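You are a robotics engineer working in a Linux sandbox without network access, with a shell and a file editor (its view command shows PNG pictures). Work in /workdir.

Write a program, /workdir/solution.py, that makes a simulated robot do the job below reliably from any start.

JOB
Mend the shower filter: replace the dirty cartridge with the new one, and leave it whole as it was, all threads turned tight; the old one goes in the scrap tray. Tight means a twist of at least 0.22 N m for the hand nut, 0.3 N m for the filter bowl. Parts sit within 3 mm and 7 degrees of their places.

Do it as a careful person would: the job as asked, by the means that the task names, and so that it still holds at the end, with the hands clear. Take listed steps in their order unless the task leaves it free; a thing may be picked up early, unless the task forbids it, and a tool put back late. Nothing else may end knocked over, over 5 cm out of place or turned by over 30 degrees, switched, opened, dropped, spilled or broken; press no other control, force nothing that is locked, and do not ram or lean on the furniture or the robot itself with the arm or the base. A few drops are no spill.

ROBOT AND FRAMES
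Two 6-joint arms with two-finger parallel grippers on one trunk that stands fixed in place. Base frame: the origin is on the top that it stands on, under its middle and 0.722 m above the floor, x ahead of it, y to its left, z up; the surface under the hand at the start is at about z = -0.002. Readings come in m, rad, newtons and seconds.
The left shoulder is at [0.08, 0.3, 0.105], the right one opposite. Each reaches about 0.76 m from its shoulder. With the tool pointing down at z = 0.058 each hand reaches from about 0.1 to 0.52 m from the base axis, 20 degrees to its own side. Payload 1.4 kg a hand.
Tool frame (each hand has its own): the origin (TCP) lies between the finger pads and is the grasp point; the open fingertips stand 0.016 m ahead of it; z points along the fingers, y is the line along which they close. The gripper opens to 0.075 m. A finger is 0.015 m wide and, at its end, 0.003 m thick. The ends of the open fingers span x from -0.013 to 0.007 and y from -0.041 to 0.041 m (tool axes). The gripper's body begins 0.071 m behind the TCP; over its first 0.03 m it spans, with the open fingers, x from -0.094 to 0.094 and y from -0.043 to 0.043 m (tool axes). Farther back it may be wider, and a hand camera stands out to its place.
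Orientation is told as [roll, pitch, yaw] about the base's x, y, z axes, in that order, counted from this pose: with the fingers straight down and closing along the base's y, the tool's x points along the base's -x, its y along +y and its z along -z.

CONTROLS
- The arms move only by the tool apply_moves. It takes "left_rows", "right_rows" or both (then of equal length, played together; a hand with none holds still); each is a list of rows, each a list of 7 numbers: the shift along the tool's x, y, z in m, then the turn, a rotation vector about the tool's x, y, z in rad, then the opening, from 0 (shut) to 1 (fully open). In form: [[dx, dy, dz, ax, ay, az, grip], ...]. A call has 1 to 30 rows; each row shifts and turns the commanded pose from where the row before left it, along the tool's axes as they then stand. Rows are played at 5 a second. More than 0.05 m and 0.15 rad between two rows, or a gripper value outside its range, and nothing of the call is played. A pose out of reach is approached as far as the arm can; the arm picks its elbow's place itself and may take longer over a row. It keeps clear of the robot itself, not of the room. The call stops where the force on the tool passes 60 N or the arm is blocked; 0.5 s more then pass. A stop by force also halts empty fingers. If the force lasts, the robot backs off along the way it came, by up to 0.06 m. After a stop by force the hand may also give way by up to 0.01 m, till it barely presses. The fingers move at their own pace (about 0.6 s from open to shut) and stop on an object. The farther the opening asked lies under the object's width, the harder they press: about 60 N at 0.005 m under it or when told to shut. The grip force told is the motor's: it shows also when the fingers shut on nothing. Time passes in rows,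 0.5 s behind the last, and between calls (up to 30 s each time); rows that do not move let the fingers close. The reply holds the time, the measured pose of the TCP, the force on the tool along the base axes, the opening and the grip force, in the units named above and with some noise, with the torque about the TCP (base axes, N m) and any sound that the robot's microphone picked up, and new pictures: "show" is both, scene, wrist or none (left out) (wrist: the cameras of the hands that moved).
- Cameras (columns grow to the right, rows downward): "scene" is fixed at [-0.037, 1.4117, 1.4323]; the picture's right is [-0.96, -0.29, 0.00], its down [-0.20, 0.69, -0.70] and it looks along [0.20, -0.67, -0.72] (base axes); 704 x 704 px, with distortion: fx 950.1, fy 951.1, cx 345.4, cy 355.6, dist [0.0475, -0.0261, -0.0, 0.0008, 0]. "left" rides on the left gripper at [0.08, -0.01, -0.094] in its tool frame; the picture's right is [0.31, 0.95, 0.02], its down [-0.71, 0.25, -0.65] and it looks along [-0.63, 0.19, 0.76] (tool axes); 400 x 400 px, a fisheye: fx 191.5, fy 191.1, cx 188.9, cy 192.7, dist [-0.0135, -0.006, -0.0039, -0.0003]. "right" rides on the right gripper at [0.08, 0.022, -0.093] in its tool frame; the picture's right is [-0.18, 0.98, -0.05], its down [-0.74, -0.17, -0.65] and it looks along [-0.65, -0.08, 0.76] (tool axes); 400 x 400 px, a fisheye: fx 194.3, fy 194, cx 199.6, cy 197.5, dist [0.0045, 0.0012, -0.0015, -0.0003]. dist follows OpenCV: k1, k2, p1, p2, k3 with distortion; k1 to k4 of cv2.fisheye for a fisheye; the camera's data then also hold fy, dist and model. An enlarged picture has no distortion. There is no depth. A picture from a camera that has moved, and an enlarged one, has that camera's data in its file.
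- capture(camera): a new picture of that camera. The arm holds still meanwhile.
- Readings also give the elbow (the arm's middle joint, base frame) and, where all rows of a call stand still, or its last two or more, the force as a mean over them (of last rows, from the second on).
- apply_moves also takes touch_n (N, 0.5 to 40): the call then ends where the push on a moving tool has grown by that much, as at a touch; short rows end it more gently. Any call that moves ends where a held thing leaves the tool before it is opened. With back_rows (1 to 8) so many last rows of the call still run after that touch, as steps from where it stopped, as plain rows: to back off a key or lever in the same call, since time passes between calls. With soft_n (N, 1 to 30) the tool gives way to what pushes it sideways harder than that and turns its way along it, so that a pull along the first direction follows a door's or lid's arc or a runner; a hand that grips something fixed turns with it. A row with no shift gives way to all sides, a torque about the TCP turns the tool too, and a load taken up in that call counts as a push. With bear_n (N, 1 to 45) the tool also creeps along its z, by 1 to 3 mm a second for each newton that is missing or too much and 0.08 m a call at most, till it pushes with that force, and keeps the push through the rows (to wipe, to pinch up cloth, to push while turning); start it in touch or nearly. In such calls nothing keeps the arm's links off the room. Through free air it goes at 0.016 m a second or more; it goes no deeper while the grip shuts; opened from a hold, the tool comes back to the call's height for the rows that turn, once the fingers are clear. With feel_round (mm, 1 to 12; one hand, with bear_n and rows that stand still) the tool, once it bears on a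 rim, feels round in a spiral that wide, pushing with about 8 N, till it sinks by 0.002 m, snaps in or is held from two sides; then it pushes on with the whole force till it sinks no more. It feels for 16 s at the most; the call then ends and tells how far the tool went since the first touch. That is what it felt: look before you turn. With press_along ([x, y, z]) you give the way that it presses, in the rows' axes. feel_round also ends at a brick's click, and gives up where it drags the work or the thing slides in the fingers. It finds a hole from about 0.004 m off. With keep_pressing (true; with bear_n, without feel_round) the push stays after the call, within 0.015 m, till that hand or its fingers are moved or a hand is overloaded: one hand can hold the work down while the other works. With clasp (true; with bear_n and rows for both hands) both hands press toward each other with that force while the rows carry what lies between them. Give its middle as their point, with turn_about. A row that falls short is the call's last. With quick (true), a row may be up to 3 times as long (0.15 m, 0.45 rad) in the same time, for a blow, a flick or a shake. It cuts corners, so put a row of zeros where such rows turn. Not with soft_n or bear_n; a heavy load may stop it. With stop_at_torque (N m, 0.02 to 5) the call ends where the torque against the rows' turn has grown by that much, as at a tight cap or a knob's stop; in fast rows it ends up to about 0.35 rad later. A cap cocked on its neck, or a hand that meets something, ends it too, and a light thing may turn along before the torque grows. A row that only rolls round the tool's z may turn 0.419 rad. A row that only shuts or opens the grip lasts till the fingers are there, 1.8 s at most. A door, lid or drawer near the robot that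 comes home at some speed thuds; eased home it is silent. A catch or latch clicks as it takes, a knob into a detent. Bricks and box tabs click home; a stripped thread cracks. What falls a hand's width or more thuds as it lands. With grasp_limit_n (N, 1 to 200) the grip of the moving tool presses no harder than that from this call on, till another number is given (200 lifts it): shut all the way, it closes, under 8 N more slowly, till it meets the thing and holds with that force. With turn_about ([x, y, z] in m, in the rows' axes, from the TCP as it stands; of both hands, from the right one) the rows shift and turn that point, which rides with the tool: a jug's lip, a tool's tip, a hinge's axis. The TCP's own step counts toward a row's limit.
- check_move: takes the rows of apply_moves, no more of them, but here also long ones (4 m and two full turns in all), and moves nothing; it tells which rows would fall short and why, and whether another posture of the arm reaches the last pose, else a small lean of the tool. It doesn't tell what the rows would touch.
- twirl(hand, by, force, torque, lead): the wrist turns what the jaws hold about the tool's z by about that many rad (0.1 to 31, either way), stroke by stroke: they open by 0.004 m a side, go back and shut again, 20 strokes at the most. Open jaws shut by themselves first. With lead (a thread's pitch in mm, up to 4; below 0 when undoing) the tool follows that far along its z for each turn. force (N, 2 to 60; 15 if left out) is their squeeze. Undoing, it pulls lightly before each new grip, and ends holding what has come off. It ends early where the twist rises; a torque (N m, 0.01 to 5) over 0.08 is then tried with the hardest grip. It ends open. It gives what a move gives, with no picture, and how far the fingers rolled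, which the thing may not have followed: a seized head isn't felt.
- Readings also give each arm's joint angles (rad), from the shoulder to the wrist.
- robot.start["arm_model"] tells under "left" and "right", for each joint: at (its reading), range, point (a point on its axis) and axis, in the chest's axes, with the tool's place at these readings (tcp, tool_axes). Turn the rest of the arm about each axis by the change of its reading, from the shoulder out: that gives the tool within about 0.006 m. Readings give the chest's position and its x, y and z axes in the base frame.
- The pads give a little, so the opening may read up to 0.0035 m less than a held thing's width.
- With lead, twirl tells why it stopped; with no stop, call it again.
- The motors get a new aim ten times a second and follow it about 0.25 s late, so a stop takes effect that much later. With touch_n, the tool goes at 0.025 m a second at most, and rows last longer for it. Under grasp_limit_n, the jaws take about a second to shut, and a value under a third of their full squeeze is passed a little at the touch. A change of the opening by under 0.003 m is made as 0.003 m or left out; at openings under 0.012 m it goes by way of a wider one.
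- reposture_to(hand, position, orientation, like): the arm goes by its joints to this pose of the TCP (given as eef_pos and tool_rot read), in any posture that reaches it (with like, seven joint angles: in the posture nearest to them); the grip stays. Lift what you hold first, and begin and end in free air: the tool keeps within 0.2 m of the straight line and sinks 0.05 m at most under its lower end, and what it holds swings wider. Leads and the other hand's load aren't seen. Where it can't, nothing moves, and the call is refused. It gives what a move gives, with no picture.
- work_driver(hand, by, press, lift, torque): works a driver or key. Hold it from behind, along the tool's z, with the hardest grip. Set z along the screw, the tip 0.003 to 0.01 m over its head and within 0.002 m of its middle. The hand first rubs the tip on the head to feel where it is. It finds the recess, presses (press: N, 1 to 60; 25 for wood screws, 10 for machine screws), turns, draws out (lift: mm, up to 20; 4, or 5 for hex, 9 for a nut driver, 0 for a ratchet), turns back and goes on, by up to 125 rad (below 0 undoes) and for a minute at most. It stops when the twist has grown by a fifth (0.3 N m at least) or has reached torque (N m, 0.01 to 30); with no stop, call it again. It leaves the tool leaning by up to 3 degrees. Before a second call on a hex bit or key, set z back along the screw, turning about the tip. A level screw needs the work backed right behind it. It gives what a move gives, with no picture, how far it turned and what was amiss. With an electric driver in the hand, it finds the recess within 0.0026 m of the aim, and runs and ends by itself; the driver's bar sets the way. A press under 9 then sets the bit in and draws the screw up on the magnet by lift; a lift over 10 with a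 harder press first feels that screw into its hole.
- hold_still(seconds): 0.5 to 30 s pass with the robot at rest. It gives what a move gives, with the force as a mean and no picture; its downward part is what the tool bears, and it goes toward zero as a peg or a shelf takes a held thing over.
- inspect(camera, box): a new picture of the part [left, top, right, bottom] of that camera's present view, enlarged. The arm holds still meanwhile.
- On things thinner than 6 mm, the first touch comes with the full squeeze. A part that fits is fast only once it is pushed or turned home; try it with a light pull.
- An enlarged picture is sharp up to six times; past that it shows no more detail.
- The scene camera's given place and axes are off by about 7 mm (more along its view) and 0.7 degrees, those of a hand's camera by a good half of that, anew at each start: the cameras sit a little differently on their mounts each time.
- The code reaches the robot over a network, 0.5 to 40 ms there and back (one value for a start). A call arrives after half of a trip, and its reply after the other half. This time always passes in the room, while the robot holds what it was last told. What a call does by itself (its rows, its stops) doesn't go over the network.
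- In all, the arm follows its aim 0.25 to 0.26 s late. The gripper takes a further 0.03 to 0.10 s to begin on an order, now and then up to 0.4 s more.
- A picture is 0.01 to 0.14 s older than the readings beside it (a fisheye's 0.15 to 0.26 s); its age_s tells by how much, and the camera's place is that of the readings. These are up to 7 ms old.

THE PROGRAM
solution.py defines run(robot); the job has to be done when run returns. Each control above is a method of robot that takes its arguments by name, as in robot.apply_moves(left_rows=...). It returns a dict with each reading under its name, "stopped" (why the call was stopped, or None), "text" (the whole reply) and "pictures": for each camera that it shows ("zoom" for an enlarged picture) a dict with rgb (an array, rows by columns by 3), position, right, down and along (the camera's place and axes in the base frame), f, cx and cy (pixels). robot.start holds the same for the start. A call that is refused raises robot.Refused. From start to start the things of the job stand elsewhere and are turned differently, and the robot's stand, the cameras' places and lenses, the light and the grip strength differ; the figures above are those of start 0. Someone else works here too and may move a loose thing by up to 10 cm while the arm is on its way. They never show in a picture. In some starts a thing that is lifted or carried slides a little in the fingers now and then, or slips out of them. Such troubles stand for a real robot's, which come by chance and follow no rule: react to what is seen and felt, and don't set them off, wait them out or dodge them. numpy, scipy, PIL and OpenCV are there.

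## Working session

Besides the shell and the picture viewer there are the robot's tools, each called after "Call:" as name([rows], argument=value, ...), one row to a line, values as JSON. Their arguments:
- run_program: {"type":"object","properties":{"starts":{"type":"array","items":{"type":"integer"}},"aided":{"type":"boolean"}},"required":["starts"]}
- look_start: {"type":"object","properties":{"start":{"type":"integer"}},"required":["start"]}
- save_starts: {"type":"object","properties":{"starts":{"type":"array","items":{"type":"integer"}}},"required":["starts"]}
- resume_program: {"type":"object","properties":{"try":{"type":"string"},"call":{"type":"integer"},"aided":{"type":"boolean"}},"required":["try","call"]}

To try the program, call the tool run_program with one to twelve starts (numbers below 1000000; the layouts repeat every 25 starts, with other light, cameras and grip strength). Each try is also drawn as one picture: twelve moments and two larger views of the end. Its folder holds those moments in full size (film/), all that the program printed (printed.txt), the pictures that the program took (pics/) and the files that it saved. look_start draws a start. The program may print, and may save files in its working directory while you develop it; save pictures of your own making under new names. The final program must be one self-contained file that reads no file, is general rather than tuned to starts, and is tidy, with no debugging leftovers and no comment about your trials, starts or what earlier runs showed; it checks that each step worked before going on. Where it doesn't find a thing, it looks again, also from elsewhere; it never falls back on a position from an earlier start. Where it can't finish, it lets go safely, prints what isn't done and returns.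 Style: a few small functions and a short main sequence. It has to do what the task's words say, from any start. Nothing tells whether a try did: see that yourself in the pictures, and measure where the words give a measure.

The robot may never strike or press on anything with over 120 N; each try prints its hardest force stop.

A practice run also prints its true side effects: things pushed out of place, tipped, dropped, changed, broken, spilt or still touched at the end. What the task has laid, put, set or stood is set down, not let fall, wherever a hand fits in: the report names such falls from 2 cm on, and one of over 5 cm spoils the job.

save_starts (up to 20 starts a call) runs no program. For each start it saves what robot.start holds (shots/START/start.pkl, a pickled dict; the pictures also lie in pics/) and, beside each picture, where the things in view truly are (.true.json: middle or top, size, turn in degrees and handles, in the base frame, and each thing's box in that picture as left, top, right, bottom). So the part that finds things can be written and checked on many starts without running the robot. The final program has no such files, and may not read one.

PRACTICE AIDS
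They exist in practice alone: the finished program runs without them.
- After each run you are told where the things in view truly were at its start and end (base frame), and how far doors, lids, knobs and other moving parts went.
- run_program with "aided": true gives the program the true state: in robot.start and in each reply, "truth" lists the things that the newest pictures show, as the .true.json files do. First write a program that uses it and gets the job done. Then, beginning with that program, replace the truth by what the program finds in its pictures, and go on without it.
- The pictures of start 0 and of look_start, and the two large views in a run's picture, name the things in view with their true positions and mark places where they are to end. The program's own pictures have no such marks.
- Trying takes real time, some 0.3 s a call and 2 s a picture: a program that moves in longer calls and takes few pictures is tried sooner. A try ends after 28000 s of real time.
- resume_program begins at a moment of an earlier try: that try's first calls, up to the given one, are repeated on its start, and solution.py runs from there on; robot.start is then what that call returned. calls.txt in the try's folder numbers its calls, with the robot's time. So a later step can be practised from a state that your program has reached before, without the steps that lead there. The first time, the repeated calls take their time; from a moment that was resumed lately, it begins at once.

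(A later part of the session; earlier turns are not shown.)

```bash
cd /workdir/dev/src; cat e_fit.py f_calib.py g_bench.py
```

```text
# ---------------------------------------------------------------- fitting outlines

@dataclass(eq=False)
class Thing:
    """A thing made of drums (radius, bottom, top) and of chains of straight edges."""
    name: str
    drums: tuple = ()
    bore: float = 0.0
    colour: tuple = ()
    chains: tuple = ()
    level: float = 0.0    # the height of its place above the filter's seat
    pinch: float = 0.009  # how far below its top it is held
    weight: float = 0.2   # N
    pitch: float = 0.0    # of its thread
    twist: float = 0.0    # the reading in N m, friction included, at which it is surely tight
    pose: np.ndarray = None
    scale: float = 1.0

    @property
    def height(self):
        return self.scale * self.drums[-1][2] if self.drums else 0.0

    @property
    def radius(self):
        return self.scale * (max(self.drums)[0] if self.drums else np.abs(self.chains).max())

    @property
    def width(self):
        """Its thickness where it is held."""
        return 2 * self.scale * self.drums[-1][0]

    @property
    def tilt(self):
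        """The spin that takes upright to its axis."""
        return unit(np.cross(UP, self.pose[:3, 2])) * np.arccos(np.clip(self.pose[2, 2], -1, 1))

    def at(self, share, beyond=0.0):
        """The point of its axis at this share of its height, and so far beyond."""
        return apply(self.pose, UP * (self.height * share + beyond))

    def placed(self, middle, axes=np.eye(3)):
        """A copy of it with its middle there."""
        return replace(self, pose=frame(middle, axes) @ frame(-UP * self.height / 2))

    def outline(self, eye):
        """Points and tangents of the edges that are seen from eye."""
        eye = apply(inv(self.pose), eye) / self.scale
        points, tangents = [], []
        for chain in map(np.array, self.chains):
            for start, end in zip(chain, chain[1:]):
                count = min(int(norm(end - start) / 0.002) + 2, 25)
                points += list(np.linspace(start, end, count + 2)[1:-1])
                tangents += [unit(end - start)] * count
        out = np.array([heading(angle) for angle in np.arange(0, 2 * np.pi, 0.14)])
        if self.bore:
            for level in (0, self.drums[-1][2]):
                points += list(self.bore * out[::2] + UP * level)
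                tangents += list(np.cross(UP, out[::2]))
        for radius, bottom, top in self.drums:
            near = out @ eye > radius
            for level, seen in ((bottom, near | (eye[2] < bottom)), (top, near | (eye[2] > top))):
                points += list(radius * out[seen] + UP * level)
                tangents += list(np.cross(UP, out[seen]))
            aside = np.arccos(min(radius / norm(eye[:2]), 1))
            for side, level in itertools.product((-aside, aside), np.arange(bottom + 0.002, top, 0.003)):
                points.append(radius * heading(bearing(eye) + side) + UP * level)
                tangents.append(UP)
        points, tangents = np.array(points), np.array(tangents)
        sight = points + unit(eye - points) * np.arange(0.001, 0.08, 0.002)[:, None, None]
        hidden = np.zeros(len(points), bool)
        for radius, bottom, top in self.drums:
            between = (sight[..., 2] > bottom) & (sight[..., 2] < top)
            hidden |= (between & (norm(sight[..., :2], axis=-1) < radius - 2e-4)).any(axis=0)
        return apply(self.pose, points[~hidden] * self.scale), tangents[~hidden] @ self.pose[:3, :3].T


def sample(image, pixels):
    return cv2.remap(image, pixels.astype(np.float32), None, cv2.INTER_LINEAR, borderMode=cv2.BORDER_REPLICATE)


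def nearby_edges(thing, view, reach):
    """For each point of the outline: how far across it the picture's best edges lie, how clear
    they are, how it moves across with the thing's shift, spin and scale, and a pixel's size."""
    eye = view.pose[:3, 3]
    points, tangents = thing.outline(eye)
    across = unit(np.cross(points - eye, tangents))
    grain = np.maximum(norm(points - eye, axis=1) / view.focal[0], 2e-4)
    offsets = np.linspace(-1, 1, 81) * np.maximum(reach, 3 * grain)[:, None]
    line = points[:, None] + offsets[..., None] * across[:, None]
    pixels = view.pixels(line)
    along = unit(view.pixels(line + 1e-4 * tangents[:, None]) - pixels)
    right, down = (sample(slope, pixels) for slope in view.slopes)
    crossing = norm(right * along[..., 1:] - down * along[..., :1], axis=-1)
    askew = norm(right * along[..., :1] + down * along[..., 1:], axis=-1)
    before, here, after = crossing[:, :-2], crossing[:, 1:-1], crossing[:, 2:]
    clear = (crossing ** 2 / (crossing ** 2 + 6 * askew ** 2 + 0.016 ** 2))[:, 1:-1]
    clear *= (here > before) & (here >= after)
    places = offsets[:, 1:-1] + offsets[:, 41:42] * (after - before) / (4 * here - 2 * before - 2 * after + 1e-9)
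    best = np.arange(len(points))[:, None], np.argsort(-clear, axis=1)[:, :4]
    lever = points - thing.at(0.5)
    slopes = np.c_[across, np.cross(lever, across), (lever * across).sum(axis=1)]
    seen = view.shows(pixels[:, 40]) & ~view.hides(points)
    return places[best][seen], clear[best][seen], slopes[seen], grain[seen]


def fit(thing, views, shift=0.003, spin=(0.03, 0.03, 0), growth=0.0):
    """Move the thing's outline onto the edges in the views; tells the share of it that is found.

    shift, spin and growth tell how unsure its pose and its scale are beforehand."""
    doubt = np.r_[np.ones(3) * shift, spin, growth]
    middle, scale = frame(thing.at(0.5), thing.pose[:3, :3]), thing.scale
    chance, change = np.random.default_rng(0), np.zeros(7)
    for reach, count in ((2.5 * np.max(shift) + 0.002, 60), (0.003, 1), (0.002, 1)):
        found = [nearby_edges(thing, view, reach) for view in views]
        places, clear, slopes, grain = (np.concatenate(column) for column in zip(*found))
        slopes, points = slopes * doubt, np.arange(len(grain))
        steps = chance.normal(size=(count, 7)) * np.linspace(0, 1.3, count)[:, None]
        for width in np.geomspace(reach / 4, 0.0004, 12):
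            allowed = np.maximum(width, 0.8 * grain)
            misses = (places - (steps @ slopes.T)[..., None]) / allowed[:, None]
            agrees = clear / (1 + misses ** 2)
            edge = agrees.argmax(axis=2)
            weights = agrees.max(axis=2) ** 2 / (3 * allowed) ** 2
            weighted = slopes.T * weights[:, None]
            pull = weighted @ places[points, edge][..., None] - change[:, None]
            steps = np.linalg.solve(weighted @ slopes + np.eye(7), pull)[..., 0]
        support = agrees.max(axis=2).sum(axis=1)
        change += steps[(support - ((change + steps) ** 2).sum(axis=1)).argmax()]
        thing.scale = scale * (1 + change[6] * growth)
        thing.pose = moved(middle, *(change * doubt)[:6].reshape(2, 3)) @ frame(-UP * thing.height / 2)
    return support.max() / (len(grain) + 10)


# ---------------------------------------------------------------- self-calibration

# The edges of an open finger that stand against the background, in the tool's frame, in mm.
FINGER = [[(6.2, 37.5, 12.6), (6.2, 39.75, 12.6), (6.2, 44.5, -13.8), (7, 60.05, -53)],
          [(-10.9, 37.5, 8), (-48.4, 37.5, -45)]]


def find_mount(arm):
    """Correct the camera's place on the hand by where it sees the open fingers."""
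    chains = [np.array(chain) * [1, side, 1] / 1000 for chain in FINGER for side in (1, -1)]
    fingers = Thing("fingers", pose=frame(), chains=chains)
    for view in arm.views:
        view.pose, view.tool = arm.mount, None
    fit(fingers, arm.views, shift=0.004, spin=(0.005, 0.005, 0.005))
    arm.mount = inv(fingers.pose) @ arm.mount


def shared_sights(views):
    """Features seen in two views, as the two views' numbers and the ray in each."""
    sift = cv2.SIFT_create(contrastThreshold=0.02, enable_precise_upscale=True)
    found = [sift.detectAndCompute(cv2.cvtColor(v.rgb, cv2.COLOR_RGB2GRAY), None) for v in views]
    spots = [np.array([key.pt for key in keys]) for keys, _ in found]
    marks = [np.sqrt(mark / mark.sum(axis=1, keepdims=True)) for _, mark in found]
    sights = []
    for i, j in itertools.combinations(range(len(views)), 2):
        unlike = 1 - marks[i] @ marks[j].T
        best, second = np.partition(unlike, 1, axis=1)[:, :2].T
        here, there = spots[i], spots[j][unlike.argmin(axis=1)]
        good = (best < 0.45 * second) & (norm(here - there, axis=1) > 4)
        good &= views[i].shows(here) & views[j].shows(there)
        sights.append((np.full(good.sum(), i), np.full(good.sum(), j),
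                       views[i].rays(here[good]), views[j].rays(there[good])))
    return [np.concatenate(column) for column in zip(*sights)]


def calibrate(arms):
    """Find the arms' errors that make the rays to each shared feature meet; tells if they do."""
    first, second, first_rays, second_rays = shared_sights([view for arm in arms for view in arm.views])

    def misses(scaled):
        for arm, share in zip(arms, np.split(scaled, len(arms))):
            arm.errors = arm.USUAL_ERRORS + share * arm.ERROR_SIZES
            for view in arm.views:
                view.tool = arm.true_pose(view.motors, view.slack)
                view.pose = view.tool @ arm.camera_mount()
        poses = np.array([view.pose for arm in arms for view in arm.views])
        baseline = unit(poses[first, :3, 3] - poses[second, :3, 3])
        a = np.cross(baseline, np.einsum("nij,nj->ni", poses[first, :3, :3], first_rays))
        b = np.cross(baseline, np.einsum("nij,nj->ni", poses[second, :3, :3], second_rays))
        return (np.cross(a, b) * baseline).sum(axis=1) / norm(np.c_[a, b], axis=1)

    nudges = np.eye(len(arms) * len(Arm.ERROR_SIZES))
    scaled = np.zeros(len(nudges))
    for tolerance in np.r_[np.geomspace(0.05, 0.003, 8), [0.003] * 4]:
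        miss = misses(scaled)
        slope = np.array([misses(scaled + 1e-3 * nudge) - miss for nudge in nudges]) * 1e3
        weighted = slope / (1 + (miss / tolerance) ** 2) ** 2 / 0.005 ** 2
        scaled -= np.linalg.solve(weighted @ slope.T + nudges, weighted @ miss + scaled)
    miss = misses(scaled)
    for arm in arms:
        arm.aim = arm.pose = arm.true_pose(arm.motors, arm.slack)
    return np.median(np.abs(miss)) < 0.004


# Bearing toward the other arm, reach, height, lean, swing and roll of the views from above the work.
SURVEY = [(-0.35, 0.24, 0.22, 0.50, 0.0, 0), (-0.45, 0.25, 0.23, 0.70, 0.8, 0), (-0.10, 0.38, 0.33, 1.15, 0.4, 0),
          (0.00, 0.18, 0.21, 0.40, 0.0, 0), (0.10, 0.26, 0.23, 0.80, 0.9, 0), (0.30, 0.23, 0.29, 1.00, 0.0, 0),
          (0.40, 0.26, 0.23, 0.75, -0.8, 0), (0.55, 0.39, 0.31, 1.10, -0.3, 0), (0.60, 0.20, 0.21, 0.45, 0.4, 0),
          (0.80, 0.32, 0.22, 0.55, 0.1, 0), (0.85, 0.26, 0.23, 0.80, -0.9, 0), (0.90, 0.28, 0.22, 0.40, 0, -1.5),
          (0.40, 0.24, 0.22, 0.40, 0, -1.5), (-0.10, 0.24, 0.22, 0.40, 0, -1.5), (-0.60, 0.24, 0.22, 0.40, 0, -0.6),
          (-0.70, 0.24, 0.22, 0.40, 0, 1.5), (-0.10, 0.24, 0.22, 0.40, 0, 1.5), (0.45, 0.28, 0.22, 0.40, 0, 1.5)]


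def survey(bench, arm):
    """Rise, and take pictures of the work from all round."""
    inward, views = -np.sign(arm.base[1]), []
    make_way(bench, arm)
    arm.move(arm.raised(arm.aim, max(0.23 - arm.aim[2, 3], 0)))
    arm.anchor()
    for toward, reach, height, lean, swing, roll in SURVEY:
        spot = arm.base + heading(inward * toward) * reach + UP * height
        pose = arm.stance(spot, lean, inward * swing) @ frame(axes=turn(-UP * inward * roll))
        arm.move(*([pose] if views else arm.arc(arm.aim, pose)), rest=2)
        views.append(arm.look())
    return views


def wake(bench):
    """Calibrate the arms on their first pictures and on a survey each."""
    for arm in bench.arms:
        arm.views = [arm.look()]
    for _ in range(2):
        for arm in bench.arms:
            arm.views += survey(bench, arm)
            find_mount(arm)
        if calibrate(bench.arms):
            return
    raise Failed("the hand cameras' pictures do not agree with each other")


# ---------------------------------------------------------------- the bench

WOOD, BLUE = (205, 180, 150), (75, 115, 180)
CARTRIDGE = [(0.0215, 0, 0.036)]
BOWL = [(0.033, 0, 0.010), (0.0318, 0.0928, 0.094), (0.0166, 0.099, 0.1143)]
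CRADLE_BLOCK = np.array([(22, 39), (39, 39), (39, 22), (46, 22), (46, 46), (22, 46), (22, 39)]) / 1000
MAT_TO_CRADLE = np.array([0, -0.195, 0])
ROD_END = [(0.0036, 0.072, 0.082), (0.0026, 0.082, 0.083)]
SEAT = 0.032    # the height of the cartridge's seat above the board
COLLAR = 0.009  # the height of the bowl's thread above that seat
REACH = 0.46    # how far from its base an arm works with the fingers down
# Points on the outside of an open hand, in the tool's frame.
HAND = np.array([radius * heading(angle) - UP * back for angle in np.arange(0, 6.2, 0.39)
                 for radius, back in ((0.05, 0.071), (0.095, 0.071), (0.07, 0.12), (0.07, 0.17))]
                + [(x, side * y, z) for side in (1, -1) for x, y, z in
                   [(0, 0.02, 0.016), (0, 0.041, 0.016), (0, 0.047, -0.015), (0, 0.061, -0.05), (-0.05, 0.05, -0.045)]])


def rectangle(across, along, level=0.0):
    return [(x * across / 2, y * along / 2, level) for x, y in ((1, 1), (1, -1), (-1, -1), (-1, 1), (1, 1))]


class Bench:
    """The two arms and the things of the job, at their usual sizes till they have been seen."""

    def __init__(self, robot):
        self.arms = [Arm(robot, "right"), Arm(robot, "left")]
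        self.worker = None
        self.bowl = Thing("filter bowl", BOWL, colour=BLUE, pinch=0.005, weight=1.8, pitch=0.002, twist=0.6)
        self.nut = Thing("hand nut", [(0.0131, 0, 0.011)], 0.0036, (190, 50, 35),
                         level=0.075, pinch=0.003, pitch=0.00125, twist=0.5)
        self.block = Thing("carbon block", [(0.0212, 0, 0.005), (0.0212, 0.005, 0.025), (0.0212, 0.025, 0.03)],
                           0.0045, (75, 75, 80), level=0.045)
        self.spacer = Thing("spacer disc", [(0.0235, 0, 0.009)], 0.0045, BLUE, level=0.036, pinch=0.0015)
        self.dirty = Thing("dirty cartridge", CARTRIDGE, 0.0045, (165, 105, 50))
        self.new = Thing("new cartridge", CARTRIDGE, 0.0045, (235, 230, 228))
        self.head = Thing("filter head", [(0.0336, -0.016, 0), (0.028, 0, COLLAR), (0.0035, COLLAR, 0.072), *ROD_END])
        self.filter = Thing("filter", [(radius, low + SEAT, high + SEAT) for radius, low, high in BOWL], colour=BLUE,
                            chains=[rectangle(0.0728, 0.0728, 0.0155)], pinch=0.005, weight=9)
        self.cradle = Thing("cradle", chains=[[(*corner, 0.0065) for corner in CRADLE_BLOCK * sides]
                                              for sides in itertools.product((1, -1), repeat=2)])
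        self.tray = Thing("scrap tray", [(0.06, 0, 0.022)], colour=(170, 60, 55))
        self.mat = Thing("mat", colour=(160, 185, 170), chains=[rectangle(0.183, 0.1935)])
        self.parts = [self.bowl, self.nut, self.block, self.spacer, self.dirty, self.new]

    @property
    def top(self):
        """The height of the board."""
        return self.mat.pose[2, 3]

    def off_board(self, points):
        """How far the points lie outside the board, or outside the arms' common ground till that is known."""
        if self.mat.pose is None:
            return (np.abs(points[..., :2] - (0.3, 0)) - (0.1, 0.45)).max(axis=-1)
        local = apply(inv(self.mat.pose), points)[..., :2] / self.mat.scale
        return (np.abs(local - (0, -0.27)) - (0.113, 0.387)).max(axis=-1)

    def off_leaflet(self, points):
        """How far the points keep from the leaflet, which leans on its stand behind the mat."""
        if self.mat.pose is None:
            return np.ones(points.shape[:-1])
        across, along, height = np.moveaxis(apply(inv(self.mat.pose), points), -1, 0)
        return np.max([0.15 + height / 2 - across, -0.13 - along, height - 0.27], axis=0)

    def standing(self, but=None):
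        """The things whose places are known."""
        things = (*self.parts, self.head, self.filter, self.tray)
        return [thing for thing in things if thing.pose is not None and thing is not but]

    def home(self, part):
        """The pose of the part's place in the filter."""
        return self.head.pose @ frame(UP * part.level * self.head.scale)

    def on_rod(self, part):
        return self.head.pose is not None and norm(apply(inv(self.head.pose), part.at(0.5))[:2]) < 0.008

    def clearance(self, points, things):
        """How far the points keep from the leaflet and from the things, each taken as an upright drum."""
        least = self.off_leaflet(points).min()
        for thing in things:
            middle, lying = thing.at(0.5), norm(thing.pose[:2, 2])
            beside = apart(points, middle) - thing.radius - lying * thing.height / 3
            above = points[:, 2] - max(thing.at(0)[2], thing.at(1)[2]) - lying * thing.radius
            least = min(least, np.maximum(beside, above).min())
        return least

    def crowding(self, arm, pose):
        """By how much a hand at work lacks room beside other things, the table and its own arm."""
        points = apply(pose, HAND)
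        others = [thing for thing in self.standing(arm.held) if apart(thing.at(0.8), apply(pose, PINCH)) > 0.025]
        room = (self.clearance(points, others), points[HAND[:, 2] < -0.06, 2].min() - self.top + 0.012,
                apart(points, arm.base).min() - 0.07)
        return sum(max(0.02 - each, 0) for each in room)

    def free_spot(self, part, arm):
        """A place on the board, on the mat if it may be, where this arm and the worker have room."""
        across, along = np.mgrid[-0.075:0.08:0.0075, -0.58:0.08:0.0075].reshape(2, -1)
        spots = apply(self.mat.pose, np.c_[across, along, 0 * along] * self.mat.scale)
        best = (0.05, 0.07) if part is self.bowl else (-0.06, -0.06)
        cost = 0.05 * np.hypot(across - best[0], along - best[1])
        for other in self.standing(part):
            room = 0.145 if self.bowl in (part, other) else {self.head: 0.13, self.tray: 0.12}.get(other, 0.08)
            cost += np.maximum(room - apart(spots, other.at(0.5)), 0)
        for base in (arm.base, self.worker.base):
            cost += 3 * np.abs(apart(spots, base) - np.clip(apart(spots, base), 0.21, REACH - 0.02))
        return spots[cost.argmin()]
```

```bash
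cd /workdir/dev/src; cat h_find.py j_job.py
```

```text
# ---------------------------------------------------------------- finding things

FOUND = 0.4  # the share of its outline that shows where a thing truly is
CELL = 0.004


def colour_map(bench, thing, height, views):
    """A grid over the bench at this height, and how like the thing's colour each cell looks."""
    x, y = np.mgrid[0.08:0.54:CELL, -0.64:0.64:CELL]
    points, total, count = np.dstack([x, y, 0 * x + height]), 0, 0
    for view in views:
        pixels = view.pixels(points)
        seen = view.shows(pixels) & (norm(points - view.pose[:3, 3], axis=-1) < 0.5)
        seen[seen] = ~view.hides(points[seen], 0.032)
        total, count = total + seen[..., None] * np.log(sample(view.shades, pixels) + 0.08), count + seen
    shades, hue_first = total / np.maximum(count, 1)[..., None], np.eye(3) - 0.2
    shades = (shades - np.median(shades[(count > 1) & (bench.off_board(points) < 0)], axis=0)) @ hue_first
    wanted = np.log(np.add(thing.colour, 20) / np.add(WOOD, 20)) @ hue_first
    strong = np.interp(shades @ wanted / (wanted @ wanted), (0.2, 0.7), (0, 1))
    return points, (count > 1) * strong * np.interp(unit(shades) @ unit(wanted), (0.6, 0.9), (0, 1))


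def likely_places(bench, thing, height):
    """Where the surveys show a patch of the thing's colour and size, the likeliest first."""
    score, size = 0, thing.radius / CELL
    for arm in bench.arms:
        points, like = colour_map(bench, thing, height, arm.views)
        score = np.maximum(score, gaussian_filter(like, 0.5 * size) - gaussian_filter(like, 1.6 * size))
    peaks = (score == maximum_filter(score, 13)) & (score > 0.08) & (bench.off_leaflet(points) > -0.01)
    score *= np.interp(bench.off_board(points), (0.02, 0.1), (1, 0.5))
    for other in bench.standing(thing):
        score *= np.where(apart(points, other.at(0.5)) < other.radius, 0.5, 1)
    return points[peaks][np.argsort(-score[peaks])[:6]]


def guesses(bench, thing, height):
    """Copies of the thing where it was last seen, then where its colour shows, if need be in new pictures."""
    known = thing.pose is not None
    if known:
        yield replace(thing)
    for look_again in (True,) if known else (False, True):
        for arm in bench.arms if look_again else ():
            make_way(bench, arm)
            arm.views = survey(bench, arm)
        yield from (thing.placed(point) for point in likely_places(bench, thing, height))


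def best_fit(trials, views, shift, spin, growth=0.005):
    """Fit each of the trials; tells the share found of the best one, and that one."""
    shares = []
    for trial in trials:
        fit(trial, views, shift, spin, growth)
        shares.append(fit(trial, views, 0.002, np.minimum(spin, 0.05), growth))
    return max(shares), trials[np.argmax(shares)]


def look_round(bench, arm, thing, above=None, enlarged=True):
    """Pictures of the thing from three sides, with the fingers just over it or above that height."""
    away = thing.at(0.5) - arm.base
    over = arm.base + heading(bearing(away)) * max(norm(away[:2]), 0.21) + UP * ((above or thing.at(1)[2]) + 0.03)
    views = []
    for swing in (0.9, -0.9, 0):
        travel(bench, arm, arm.stance(over, 0.1, swing))
        views.append(arm.look(thing if enlarged else None, 0.016))
    return views


def arm_for(bench, point, wanted=None):
    """The wanted arm, or else the worker, if it reaches the point; otherwise the nearer arm."""
    wanted = wanted or bench.worker
    if wanted and apart(point, wanted.base) < REACH:
        return wanted
    return min(bench.arms, key=lambda arm: apart(point, arm.base))


def locate(bench, part, wanted=None):
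    """Find how and where the part stands or lies; tells the arm that is over it."""
    tilts = [0 * UP] + [heading(0.57 * n) * np.pi / 2 for n in range(11)] + [heading(1.05 * n) * 0.4 for n in range(6)]
    for guess in guesses(bench, part, bench.top + min(part.height / 2, part.radius)):
        arm = arm_for(bench, guess.at(0.5), wanted)
        views = look_round(bench, arm, guess)
        share, best = best_fit([guess], views, 0.004, (0.04, 0.04, 0))
        for _ in range(3):
            if share < 1.4 * FOUND and not bench.on_rod(guess):
                trials = [best] + [part.placed(best.at(0.5), turn(tilt)) for tilt in tilts]
                share, best = best_fit(trials, views, 0.008, (0.2, 0.2, 0.2))
        if share > FOUND:
            part.pose, part.scale = best.pose, best.scale
            return arm
    raise Failed(f"the {part.name} is not to be seen")


def find_filter(bench):
    """Find the closed filter, which tells the size of all its parts and the arm that works on it."""
    for guess in guesses(bench, bench.filter, 0.138):
        arm, best = arm_for(bench, guess.at(0.5)), guess.placed(at_height(guess.at(0.5), 0.082))
        for enlarged, shift in ((False, 0.008), (True, 0.003)):
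            trials = [best.placed(best.at(0.5), turn(best.tilt) @ turn(UP * yaw)) for yaw in np.arange(-0.8, 0.8, 0.16)]
            views = look_round(bench, arm, best, enlarged=enlarged)
            share, best = best_fit(trials, views, shift, (0.05, 0.05, 0.08), 0.02)
        if share > FOUND:
            bench.worker, bench.filter.pose = arm, best.pose
            for thing in (bench.filter, bench.head, bench.cradle, bench.mat, *bench.parts):
                thing.scale = best.scale
            return
    raise Failed("the filter is not to be seen")


def find_mat(bench):
    """Find the mat, by its colour or beside the filter; it tells how the board lies."""
    foot, mat = bench.filter.at(0), bench.mat
    for guess in guesses(bench, mat, foot[2]):
        trials = [mat.placed(middle, turn(UP * yaw)) for yaw in np.arange(-0.3, 0.31, 0.075)
                  for middle in (guess.at(0), foot - turn(UP * yaw) @ MAT_TO_CRADLE * mat.scale)]
        views = min(bench.arms, key=lambda arm: apart(guess.at(0), arm.base)).views
        best = best_fit(trials, views, (0.007, 0.007, 0.004), (0.01, 0.01, 0.04))[1]
        if best_fit([best], bench.worker.views + [bench.worker.look()], 0.004, (0.01, 0.01, 0.02))[0] > 1.1 * FOUND:
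            mat.pose = best.pose
            return
    raise Failed("the mat is not to be seen")


def find_cradle(bench):
    """Measure the place of the cradle, of which the filter hides a good part."""
    cradle = bench.cradle
    cradle.pose = bench.mat.pose @ frame(MAT_TO_CRADLE * cradle.scale)
    views = look_round(bench, bench.worker, cradle, bench.filter.at(1)[2])
    trials = [replace(cradle, pose=cradle.pose @ frame((*shift, 0)))
              for shift in itertools.product((0, -0.007, 0.007), repeat=2)]
    cradle.pose = best_fit(trials, views, (0.003, 0.003, 0.002), (0.005, 0.005, 0.02), 0)[1].pose


def see_tray(bench, guess, views):
    """Take the tray's middle from the patch of its colour nearest to the guess; tells if there is one."""
    points, like = colour_map(bench, guess, bench.top + 0.012, views)
    patches, count = label(binary_opening(binary_fill_holes(gaussian_filter(like, 1) > 0.4), iterations=3))
    for patch in sorted((points[patches == n + 1] for n in range(count)), key=lambda p: apart(p, guess.at(0)).mean()):
        middle, sides, _ = cv2.minAreaRect(np.float32(patch[:, :2]))
        if 0.07 < min(sides) and max(sides) < 0.15 and apart(at_height(middle, 0), guess.at(0)) < 0.13:
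            bench.tray.pose = frame(at_height(middle, bench.top))
            return True
    return False


def find_tray(bench, wanted=None):
    for guess in guesses(bench, bench.tray, bench.top + 0.012):
        arm = arm_for(bench, guess.at(0), wanted)
        if see_tray(bench, guess, look_round(bench, arm, guess, 0.11, enlarged=False)):
            return
    raise Failed("the scrap tray is not to be seen")


def find_rod(bench, level):
    """Measure where the end of the rod is that stands out above this level."""
    head = bench.head
    foot = max(level, 0.06)
    drums = [(radius, max(bottom - foot, 0), top - foot) for radius, bottom, top in head.drums if top > foot]
    rod = replace(head, name="rod", drums=drums, pose=head.pose @ frame(UP * foot * head.scale))
    if best_fit([rod], look_round(bench, bench.worker, rod), (0.003, 0.003, 0.0015), (0, 0, 0), 0)[0] < FOUND:
        raise Failed("the rod is not to be seen")
    head.pose = moved(head.pose, rod.at(1) - head.at(1))


# ---------------------------------------------------------------- the job

def look_over(bench):
    """Calibrate the arms and find all that the job needs."""
    wake(bench)
    find_filter(bench)
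    find_mat(bench)
    find_tray(bench)
    locate(bench, bench.new)


def seat(bench, whole):
    """See that the closed filter stands square in the cradle, which keeps its head from turning."""
    arm = bench.worker
    for _ in range(3):
        find_filter(bench)
        find_cradle(bench)
        goals = [bench.cradle.pose @ frame(axes=turn(UP * quarter * np.pi / 2)) for quarter in range(4)]
        goal = min(goals, key=lambda pose: norm(gap(pose, whole.pose)))
        if (np.abs(gap(moved(goal, -UP * 0.002), whole.pose)) < (0.008, 0.008, 0.0065, 0.04, 0.04, 0.1)).all():
            bench.head.pose, whole.pose = whole.pose @ frame(UP * SEAT * whole.scale), None
            for part in bench.parts[:-1]:
                part.pose = bench.home(part)
            return
        pick_up(bench, arm, whole, goal[:3, 3])
        whole.weight += arm.excess_load()
        for _ in range(2):
            arm.move(arm.raised(goal @ inv(arm.grasp), 0.016), speed=0.04, rest=2)
            see_in_hand(arm)
        slip_on(arm, apply(goal, UP * 0.009))
        touch_down(arm)
        let_go(arm)
    raise Failed("the filter does not go into its cradle")


def put_aside(bench, part, taker=None):
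    """Stand the part on a free spot that the worker reaches, and the arm that is to take it from there."""
    arm = locate(bench, part)
    spot = bench.free_spot(part, taker or arm)
    pick_up(bench, arm, part, spot, spot + UP * 0.05)
    set_down(bench, arm, spot)


def scrap(bench, part):
    """Stand the part in the tray, by way of the other arm if need be."""
    tray = bench.tray
    taker = arm_for(bench, tray.at(0))
    arm = locate(bench, part, None if bench.on_rod(part) else taker)
    if norm(part.tilt) > 0.15 or arm_for(bench, tray.at(0), arm) is not arm:
        put_aside(bench, part, taker)
        arm = locate(bench, part, taker)
    pick_up(bench, arm, part, tray.at(0), tray.at(0, 0.05))
    find_tray(bench, arm)
    set_down(bench, arm, tray.at(0, 0.004))
    find_tray(bench, arm)
    if apart(part.at(0), tray.at(0)) > 0.03:
        raise Failed(f"the {part.name} is not in the tray")


def at_hand(bench, part):
    """Tells if the part stands upright, off the rod and within the worker's reach."""
    return norm(part.tilt) < 0.15 and not bench.on_rod(part) and arm_for(bench, part.at(0)) is bench.worker


def install(bench, part):
    """Put the part in its place in the filter, tight if it has a thread."""
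    arm, head = bench.worker, bench.head
    locate(bench, part)
    if not at_hand(bench, part):
        put_aside(bench, part)
        locate(bench, part)
    if part is bench.bowl:
        locate(bench, bench.nut)
        head.pose = moved(head.pose, (bench.nut.at(0) - bench.home(bench.nut)[:3, 3]) * [1, 1, 0])
    else:
        find_rod(bench, part.level)
    above, home = head.at(1, 0.02), bench.home(part)[:3, 3]
    pick_up(bench, arm, part, home, above + UP * 0.01)
    carry(bench, arm, home, above)
    slip_on(arm, head.at(0, COLLAR * head.scale) if part is bench.bowl else head.at(1))
    if part.pitch:
        screw_tight(arm, part)
    else:
        down = head.pose[:3, 2] * (home[2] + 0.004 - part.at(0)[2])
        arm.move(frame(arm.pose[:3, 3] + down, arm.aim[:3, :3]), speed=0.03)
        touch_down(arm)
    let_go(arm)
    part.pose = bench.home(part)
    locate(bench, part)
    if not bench.on_rod(part) or part.at(0)[2] > home[2] + 0.0025:
        raise Failed(f"the {part.name} is not down in its place")


def recover(bench):
    """Stand what is still held on a free spot, and take the open hands up."""
    for arm in bench.arms:
        part = arm.held
        for _ in range(3):
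            if arm.held and holds(arm, part):
                with contextlib.suppress(Failed):
                    arm.move(arm.raised(arm.aim, max(lift_for(bench, part), 0)), speed=0.04)
                    set_down(bench, arm, bench.cradle.at(0) if part is bench.filter else bench.free_spot(part, arm))
        if arm.held:
            arm.held = None
            part.pose = bench.home(part) if bench.on_rod(part) else frame(at_height(part.at(0), bench.top))
        if arm.grip < 1:
            let_go(arm)


def persist(bench, step, part):
    for _ in range(4):
        try:
            return step(bench, part)
        except Failed as trouble:
            print(f"Trying again, as {trouble}.")
            recover(bench)
    raise Failed(f"the {part.name} could not be put where it belongs")


def run(robot):
    bench = Bench(robot)
    steps = [(seat, bench.filter),
             *[(put_aside, part) for part in (bench.bowl, bench.nut, bench.block, bench.spacer)],
             (scrap, bench.dirty),
             *[(install, part) for part in (bench.new, bench.spacer, bench.block, bench.nut, bench.bowl)]]
    try:
        look_over(bench)
        for step, part in steps:
            persist(bench, step, part)
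        print("The filter is mended and the dirty cartridge is in the scrap tray.")
    except Failed as trouble:
        print(f"The filter is not mended: {trouble}.")
    with contextlib.suppress(Failed):
        make_way(bench)
```

```bash
cd /workdir/dev/src; cat i_hands.py; cat ../devtail.py
```

```text
# ---------------------------------------------------------------- carrying parts

def travel(bench, arm, goal):
    """Go to the goal or to just above it, no higher than is needed to clear everything."""
    make_way(bench, arm)
    arm.move(*way_over(bench, arm, goal), rest=2)
    arm.anchor()


def way_over(bench, arm, goal):
    bulk = HAND
    if arm.held:
        rim = [arm.held.radius * heading(angle) for angle in np.arange(0, 6.2, 0.52)]
        bulk = np.r_[HAND, apply(arm.grasp, rim)]
    for floor in np.arange(0.075, 0.2, 0.02):
        way = arm.arc(*[arm.raised(end, max(floor - apply(end, bulk)[:, 2].min(), 0)) for end in (arm.aim, goal)])
        if min(bench.clearance(apply(pose, bulk), bench.standing(arm.held)) for pose in way) > 0.018:
            break
    return way


def make_way(bench, working=None):
    """Take all but the working arm to their rest, up and out at the side."""
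    for arm in bench.arms:
        rest = arm.stance(arm.base + heading(np.sign(arm.base[1])) * 0.22 + UP * 0.22, 0.5)
        if arm is not working and norm(gap(arm.aim, rest)) > 0.05:
            arm.move(*arm.arc(arm.raised(arm.aim, max(0.22 - arm.aim[2, 3], 0)), rest))


def presenting(bench, arm, grasp, *points):
    """The easiest poses that bring the foot of a part so grasped to the points, or None."""
    lean = np.clip(np.arctan2(-grasp[0, 2], -grasp[2, 2]), -0.7, 0.7)
    options = []
    for swing in np.arange(-1.6, 1.7, 0.4):
        poses = [arm.stance(point, lean, swing) for point in points]
        poses = [moved(pose, point - (pose @ grasp)[:3, 3]) for pose, point in zip(poses, points)]
        options.append((abs(swing) + 100 * bench.crowding(arm, poses[0]), poses))
    options.sort(key=lambda option: option[0])
    return next((poses for _, poses in options if all(map(arm.reaches, poses))), None)


def lift_for(bench, part):
    """How far the part has to go along its axis to be clear."""
    return bench.head.at(1, 0.02)[2] - part.at(0)[2] if bench.on_rod(part) else 0.03


def best_grip(bench, arm, part, goals):
    """The easiest hold from which the arm can lift the part and stand it at the goals; either end may be its top."""
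    options = []
    for axes in (part.pose[:3, :3], part.pose[:3, :3] @ FINGERS_DOWN)[:2 if part.bore else 1]:
        turned = part.placed(part.at(0.5), axes)
        point, tilt = turned.at(1, -part.pinch), turned.tilt * (norm(turned.tilt) > 0.07)
        for lean, swing in itertools.product(np.arange(-1.2, 1.25, 0.1), np.arange(-3, 3.1, 0.3)):
            pose = frame(point, turn(tilt)) @ frame(-point) @ arm.stance(point, lean, swing)
            if pose[2, 2] < -0.76:
                cost = 3 * abs(lean - 0.12) + 0.3 * abs(swing) + 100 * bench.crowding(arm, pose)
                options.append((cost, pose, turned.pose))
    for _, pose, part.pose in sorted(options, key=lambda option: option[0]):
        if (arm.reaches(pose) and arm.reaches(moved(pose, UP * (lift_for(bench, part) + 0.01)))
                and presenting(bench, arm, inv(pose) @ part.pose, *goals)):
            return pose
    raise Failed(f"the {part.name} lies where it cannot be gripped")


def holds(arm, part):
    return abs(arm.reading("gripper_width") + 0.001 - part.width) < 0.005


def shut_on(arm, part, force):
    arm.settle(tries=3)
    arm.jaws(0, force)
    if not holds(arm, part):
        raise Failed(f"the fingers missed the {part.name}")


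def see_in_hand(arm):
    """Check that the part is still held, and measure how it sits in the fingers if that can be seen."""
    if not holds(arm, arm.held):
        raise Failed(f"the {arm.held.name} has slipped out of the fingers")
    view = arm.look(arm.held)
    for shift, spin in ((0.0015, 0.04), (0.005, 0.15)):
        seen = replace(arm.held)
        if fit(seen, [view], shift, (spin, spin, spin)) > FOUND:
            arm.held.pose, arm.grasp = seen.pose, inv(arm.pose) @ seen.pose
            return


def pick_up(bench, arm, part, *goals):
    """Lift a part that has just been located, unscrewing it if need be."""
    if part.pitch and bench.on_rod(part):
        unscrew(bench, arm, part)
    else:
        pose = best_grip(bench, arm, part, goals)
        travel(bench, arm, pose)
        if fit(part, [arm.look(part)], 0.001, (0.01, 0.01, 0)) < 0.8 * FOUND:
            raise Failed(f"the {part.name} has been moved")
        arm.move(pose, speed=0.06)
        shut_on(arm, part, 25 + 8 * part.weight)
    arm.held, arm.grasp = part, inv(arm.pose) @ part.pose
    along = bench.head.pose[:3, 2] if bench.on_rod(part) else UP
    arm.move(moved(arm.aim, along * lift_for(bench, part)), speed=0.04, rest=2)
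    see_in_hand(arm)


def carry(bench, arm, goal, above):
    """Bring the foot of the held part to the point above the goal, upright."""
    for _ in range(2):
        poses = presenting(bench, arm, arm.grasp, goal, above)
        if not poses:
            raise Failed(f"the {arm.held.name} cannot be brought to its place as it is held")
        travel(bench, arm, poses[1])
        see_in_hand(arm)
    arm.move(poses[1], speed=0.06)
    arm.settle(0.001, arm.grasp[:3, 3], 3)


def touch_down(arm):
    """Sink in small steps till the held part bears on something and the hand follows no more."""
    heights = [np.inf] * 3
    for _ in range(30):
        arm.move(moved(arm.aim, -UP * 0.002))
        heights.append(arm.pose[2, 3])
        if heights[-4] - heights[-1] < 0.0015:
            arm.move(moved(arm.aim, UP * 0.005))
            return
    raise Failed(f"there is nothing under the {arm.held.name}")


def let_go(arm, rise=0.03):
    """Open a little, rise clear, and open wide."""
    part, arm.held = arm.held, None
    if part:
        arm.move(arm.aim)
    arm.jaws(arm.reading("gripper_width") + 0.016)
    arm.move(arm.raised(arm.aim, rise), speed=0.06)
    arm.jaws(0.075)


def set_down(bench, arm, spot):
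    """Stand the held part at the spot and see that it stands there."""
    part = arm.held
    carry(bench, arm, spot, spot + UP * 0.022)
    touch_down(arm)
    let_go(arm)
    part.pose = frame(part.at(0))
    if fit(part, [arm.look(part)]) < FOUND:
        locate(bench, part)
    if norm(part.tilt) > 0.2 or apart(part.at(0), spot) > 0.03:
        raise Failed(f"the {part.name} does not stand where it was put")
    part.pose = frame(at_height(part.at(0), spot[2]))


# ---------------------------------------------------------------- threads

def widest_stroke(arm, point, lift=0.0):
    """The lean, and the swing to either side, for turning a part that is then lifted so far."""
    for span, lean in itertools.product(np.arange(1.45, 0.5, -0.15), np.arange(0.1, 0.65, 0.05)):
        poses = [arm.stance(point + UP * 0.008, lean, swing) for swing in (-span, span)]
        if lean < 0.22 + 4 * lift and all(map(arm.reaches, poses + [arm.stance(point + UP * lift, lean)])):
            return lean, span
    raise Failed("the arm has no room to turn there")


def swing_to(arm, part, end, press=0.0, **options):
    """Swing the hand round the part, along its thread if pressing; tells if a torque ended it."""
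    axis, rise = frame(part.at(1)), part.pitch / (2 * np.pi) if press else 0
    angles = np.linspace(0, end - arm.swing, int(abs(end - arm.swing) / 0.105) + 2)[1:]
    poses = [axis @ frame(UP * rise * angle, turn(UP * angle)) @ inv(axis) @ arm.aim for angle in angles]
    return arm.move(*itertools.takewhile(arm.reaches, poses), press=press, **options)


def take_hold(arm, part, lean, swing, force):
    """Open, swing back round the threaded part, see where it has got to, and shut on it."""
    arm.held = None
    arm.jaws(part.width + 0.02)
    views = [arm.look(part)]
    swing_to(arm, part, swing, rest=1)
    if fit(part, views + [arm.look(part)], 0.002, (0.01, 0.01, 0)) < FOUND / 1.5:
        raise Failed(f"the {part.name} has left its thread")
    arm.move(arm.stance(part.at(1, -part.pinch), lean, swing), speed=0.05)
    shut_on(arm, part, force)


def comes_off(arm, part, least):
    """Pull lightly; tells if the part follows by at least so much, and then keeps hold of it."""
    arm.move(arm.aim)
    aim, height = arm.aim, arm.pose[2, 3]
    if not arm.held:
        arm.held, arm.grasp = part, inv(arm.pose) @ frame(part.at(0))
    arm.move(moved(aim, UP * (height + 0.0055 - aim[2, 3])), speed=0.02)
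    if arm.pose[2, 3] < height + least:
        arm.held = None
        arm.move(aim)
    return arm.held is part


def unscrew(bench, arm, part):
    """Try if the part is loose already; if not, turn it stroke by stroke till it comes off its thread."""
    for stroke in range(30):
        lift = 0 if stroke in (1, 2, 3) else lift_for(bench, part) + 0.012
        lean, span = widest_stroke(arm, part.at(1, -part.pinch), lift)
        take_hold(arm, part, lean, -span if stroke else 0, 200 if stroke % 5 == 1 else 40)
        if stroke:
            swing_to(arm, part, span, press=2)
        if lift and comes_off(arm, part, 0.003):
            swing_to(arm, part, 0)
            return
        arm.move(arm.aim)
    raise Failed(f"the {part.name} does not come off")


def screw_tight(arm, part):
    """Run the part down its thread with a light grip, then tighten it with a hard one."""
    for _ in range(30):
        lean, span = widest_stroke(arm, part.at(1, -part.pinch))
        take_hold(arm, part, lean, span, 12)
        if swing_to(arm, part, -span, press=3, stop_at_torque=0.12):
            take_hold(arm, part, lean, 0.5, 200)
            for swing in np.arange(0.475, -0.7, -0.025):
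                swing_to(arm, part, swing, press=4)
                if arm.reading("ft_torque")[2] > part.twist:
                    arm.move(arm.pose)
                    return
        arm.move(arm.aim)
    raise Failed(f"the {part.name} does not come tight")


def thread_takes(arm, part):
    """Press the part on its thread and give it a first turn; tells if that holds it."""
    arm.move(moved(arm.aim, UP * (arm.pose[2, 3] - arm.aim[2, 3] - 0.001)), press=2 + part.weight)
    swing_to(arm, part, -1.45, press=2 + part.weight)
    return not comes_off(arm, part, 0.0015)


def sinks_in(arm, part, level):
    """Tells if the pressed part goes down to the level, with a light wobble if need be."""
    if part.at(0)[2] > level:
        pressed = arm.aim
        eased = moved(pressed, UP * (arm.pose[2, 3] - pressed[2, 3] - 0.0035))
        circles = [heading(8 * phase) * np.sin(phase) * 0.07 * part.height for phase in np.linspace(0, np.pi, 49)]
        arm.move(*[moved(eased, shift) for shift in circles])
        arm.move(pressed, speed=0.015, press=1.5, rest=1)
    return part.at(0)[2] < level


def slip_on(arm, mouth):
    """Lower the held part onto the mouth, at places in a spiral round it, till it goes on."""
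    part, drift = arm.held, np.zeros(3)

    def foot_at(point):
        return moved(arm.aim, point - (arm.aim @ arm.grasp)[:3, 3])

    for attempt in range(9):
        place = mouth - drift + heading(2.4 * attempt) * 0.0007 * np.sqrt(attempt)
        arm.move(foot_at(place + UP * 0.005), speed=0.03)
        if part.pitch:
            swing_to(arm, part, 0.6)
            arm.move(foot_at(place + UP * 0.004), speed=0.03)
        arm.settle(0.0005, arm.grasp[:3, 3], 4)
        arm.move(foot_at(place - UP * (0.003 if part.pitch else 0.006)), speed=0.015)
        arm.move(arm.aim, press=1.5 + min(part.weight, 2))
        see_in_hand(arm)
        drift = (drift + at_height(part.at(0) - place, 0)) / 2
        if thread_takes(arm, part) if part.pitch else sinks_in(arm, part, mouth[2] - 0.0045):
            return
        arm.move(foot_at(place + UP * 0.008), speed=0.03, rest=1)
        see_in_hand(arm)
    raise Failed(f"the {part.name} does not go on")


# ======== dev only
import sys, pickle, time, traceback, glob, os, copy
np.set_printoptions(suppress=True, linewidth=250, precision=4)
G=globals(); R=[None]; VIEWS=[]; EXTRA={}; FITS=[]
class Log:
    def __init__(s, robot): s.r=robot; s.log=[('start',{},robot.start)]; s.start=robot.start; s.Refused=robot.Refused; s.T={}; s.see(robot.start); s.n=0; s.t=0
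    def see(s,o):
        for t in o.get('truth',[]):
            if 'centre' in t: s.T[t['name']]=t
    def __getattr__(s, n):
        def f(**k):
            o=getattr(s.r,n)(**k); s.n+=1; s.see(o); s.t=o.get('time',s.t)
            s.log.append((n,k,{a:b for a,b in o.items() if a not in ('left','right','scene','zoom','pictures')}))
            if o.get('stopped'): print('  STOP call',s.n,o['stopped'][:150])
            snd=[l for l in o['text'].split('\n') if 'sound' in l or 'heard' in l]
            if snd: print('  SOUND call',s.n,snd)
            if os.path.exists('/workdir/dev/HALT') or os.path.exists('HALT'): raise KeyboardInterrupt
            return o
        return f
    def tr(s,name):
        t=s.T.get(name); return t and (t['centre'],t['yaw'],t['tilt'])
_look=Arm.look
def _lk(self,*a,**k):
    v=_look(self,*a,**k); v.n=self.robot.n; v.truth=dict(self.robot.T); v.side=self.side; v.i=len(VIEWS)
    VIEWS.append({k:x for k,x in v.__dict__.items() if k not in('shades','slopes')} if len(VIEWS)>40 else v.__dict__); return v
Arm.look=_lk
mm=lambda x:(np.array(x)*1e3).round(1)
_fit=fit
def fit(thing,views,*a,**k):
    before=replace(thing); sh=_fit(thing,views,*a,**k); who=sys._getframe(1).f_code.co_name
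    FITS.append((R[0].n,who,before.__dict__,dict(thing.__dict__),[v.i for v in views],a,k,sh))
    if who!='best_fit': _say(who,thing,sh,before)
    return sh
def _say(who,thing,sh,before):
    t=R[0].T.get(thing.name if thing.name!='filter' else 'filter head'); print(R[0].n,f'   fit {who} {thing.name} {sh:.2f} at',mm(thing.at(.5)),'d',mm(thing.at(.5)-before.at(.5)),'tilt',np.degrees(np.r_[thing.tilt[:2],[bearing(thing.pose[:3,0])]*bool(len(thing.chains))]).round(1),f's{thing.scale:.3f}',*(['err',mm(thing.at(.5)-t['centre']),t['tilt']] if t else []))
_best=best_fit
def best_fit(trials,*a,**k):
    b=replace(trials[0]); sh,t=_best(trials,*a,**k); _say(f'best{len(trials)}',t,sh,b); return sh,t
def _trace(name,enter=False):
    f=G[name]
    def g(*a,**k):
        names=[x.name if isinstance(x,Thing) else x.side if isinstance(x,Arm) else x.round(3) if isinstance(x,np.ndarray) else round(x,2) for x in a if isinstance(x,(Thing,Arm,float,int)) or getattr(x,'shape',0)==(3,)]
        if enter: print(R[0].n,f't{R[0].t:.0f} >',name,*names)
        r=f(*a,**k); arm=next((x for x in a if isinstance(x,Arm)),None)
        if not enter: print(R[0].n,' <',name,*names,bool(r) if r is not None else '',*(state(arm) if arm else []))
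        return r
    g.__name__=name; G[name]=g
def state(arm): return 'z',mm(apply(arm.pose,PINCH)[2]),'lag',mm(gap(arm.pose,arm.aim)[[0,1,2,5]]),'w',mm(arm.reading('gripper_width')),'Tz',arm.reading('ft_torque')[2],R[0].tr('filter head') or ''
for _n in 'put_aside scrap install seat locate pick_up set_down slip_on screw_tight recover find_tray survey'.split():
    if _n in G: _trace(_n,True)
for _n in 'shut_on comes_off touch_down see_tray thread_takes'.split(): _trace(_n)
_move=Arm.move
def _mv(self,*p,**k):
    r=_move(self,*p,**k); who=sys._getframe(1).f_code.co_name
    if k.get('press') or who=='comes_off' and 'speed' in k: print(R[0].n,'  ',who,f'sw{self.swing:.2f}',*state(self),*(['foot',mm(self.held.at(0)-sys._getframe(1).f_locals['mouth'])] if who=='slip_on' else []))
    return r
Arm.move=_mv
class _P(pickle.Pickler):
    def persistent_id(s,o): return 'robot' if isinstance(o,Log) else o.__name__ if isinstance(o,type) and o.__name__ in('Bench','Arm','View','Thing') else None
class _U(pickle.Unpickler):
    def persistent_load(s,p): return R[0] if p=='robot' else G[p]
def save(bench,name):
    vs=[v for a in bench.arms for v in a.views+[a.lens]]; keep=[(v.shades,v.slopes) for v in vs]
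    for v in vs: v.shades=v.slopes=None
    _P(open(name+'.cp','wb')).dump((bench,R[0].n)); print('CHECKPOINT',name,'call',R[0].n)
    for v,k in zip(vs,keep): v.shades,v.slopes=k
def restore(path):
    b,R[0].n=_U(open(glob.glob('/workdir/runs/'+path+'.cp')[0],'rb')).load()
    for v in [v for a in b.arms for v in a.views]: v.shades=cv2.GaussianBlur(v.rgb/np.float32(255),(0,0),.6); v.slopes=np.gradient(v.shades,axis=(1,0))
    return b
_persist=persist
def persist(bench,step,part):
    save(bench,step.__name__+'_'+part.name.split()[0]); return _persist(bench,step,part)
_recover=recover; TROUBLES=[0,4]
def recover(bench):
    traceback.print_exc(limit=-1,file=sys.stdout); TROUBLES[0]+=1
    if TROUBLES[0]>TROUBLES[1]: raise KeyboardInterrupt
    _recover(bench)
def dev(fn):
    def run(robot):
        out=sys.stdout; sys.stdout=open('out.txt','w',buffering=1); robot=R[0]=Log(robot); t=time.time()
        try: fn(robot)
        except BaseException: traceback.print_exc(file=sys.stdout); out.write('EXC '+traceback.format_exc()[-200:])
        finally:
            pickle.dump(dict(log=robot.log,views=[{k:x for k,x in v.items() if k not in('shades','slopes')} for v in VIEWS],extra=dict(EXTRA,T=robot.T),fits=FITS),open('log.pkl','wb'))
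            print('real time',round(time.time()-t),'cpu',round(time.process_time()),'sim',robot.t); sys.stdout.flush()
    return run
job=run; run=dev(job)
```

```bash
cd /workdir/dev; cat x6.py x3.py ed.py sm.sh lg.sh
```

```text
from x3 import *
b=cp('022_start112/scrap_dirty'); a=b.arms[1]
print('pivots in tool frame',apply(inv(a.zero_pose),a.pivots)[2:].round(3).tolist())
rng=np.random.default_rng(0); p=b.dirty; bad=0; t=time.time()
for i in range(30):
    c=apply(b.mat.pose,(rng.uniform(-.13,.13),rng.uniform(-.6,.05),.022))
    if min(apart(c,o.at(.5))-o.radius for o in b.standing(p))<.03: continue
    yaw=rng.uniform(0,np.pi); p.pose=p.placed(c,turn(heading(yaw)*np.pi/2)).pose; arm=arm_for(b,c); spot=b.free_spot(p,arm)
    try: g=best_grip(b,arm,p,(spot,spot+UP*.05)); r=f'{b.crowding(arm,g)*1e3:.0f}'
    except Failed: r='FAIL'
    print((c[:2]*1e3).round(),arm.side[0],f'r{apart(c,arm.base):.2f}',r,end='; ')
print(time.time()-t)
from off import *
import core
class U(pickle.Unpickler):
    def persistent_load(s,p): return None if p=='robot' else getattr(core,p)
def cp(p): return U(open(glob.glob('/workdir/runs/'+p+'.cp')[0],'rb')).load()[0]
if __name__=='__main__':
    d,vs=load('020_start105'); b=cp('020_start105/scrap_dirty'); ims=[]
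    for lo,hi in ((528,540),(590,600)):
        V=[v for v in vs if lo<=v.n<=hi and v.fisheye]
        pts,like=colour_map(b,b.tray,b.top+.012,V)
        ims+=[draw(v,[b.tray],330) for v in V]+[cv2.resize(np.uint8(np.dstack([like[50:115,125:190]]*3)*255),(330,330),interpolation=0)]
    print(b.tray.at(0)); sheet(ims,4)
import re,glob
def sub(old,new,count=1):
    hits=[f for f in sorted(glob.glob('/workdir/dev/src/*.py')) if old in open(f).read()]
    assert len(hits)==1,(old,hits)
    s=open(hits[0]).read(); assert count==0 or s.count(old)==count,(old,s.count(old))
    open(hits[0],'w').write(s.replace(old,new))
def func(name,new):
    """replace a top-level function by new text (may hold several functions, or none)"""
    for f in sorted(glob.glob('/workdir/dev/src/*.py')):
        s=open(f).read(); m=re.search(r'^def %s\(.*?(?=^\S|\Z)'%name,s,re.S|re.M)
        if m:
            open(f,'w').write(s[:m.start()]+(new.strip('\n')+'\n\n\n' if new.strip() else '')+s[m.end():]); return
    raise KeyError(name)
#!/bin/bash
for d in /workdir/runs/$1_start*; do echo "== $(basename $d)"; awk '$1+0>0{n=$1} /DROP|Trying|not mended|is mended|SOUND|real time|Error|Interrupt$/ || (/STOP/ && !/torque grew/){print n, $0}' $d/out.txt | grep -vE "as dropped|thud" | sed -E 's/; the commanded pose.*//; s/  +/ /g' | cut -c1-120; done
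#!/bin/bash
# lg.sh run from to
awk -v a=${2:-0} -v b=${3:-99999} '$1+0>0{n=$1+0} n>=a && n<=b' /workdir/runs/$1/out.txt | sed -E 's/\(\[[0-9., -]*\], /(/; s/  +/ /g; s/\[ /[/g' | cut -c1-140 | grep -vE 'CHECKP|^Traceback|^ File|^ raise|^ *[~^]+$'
```

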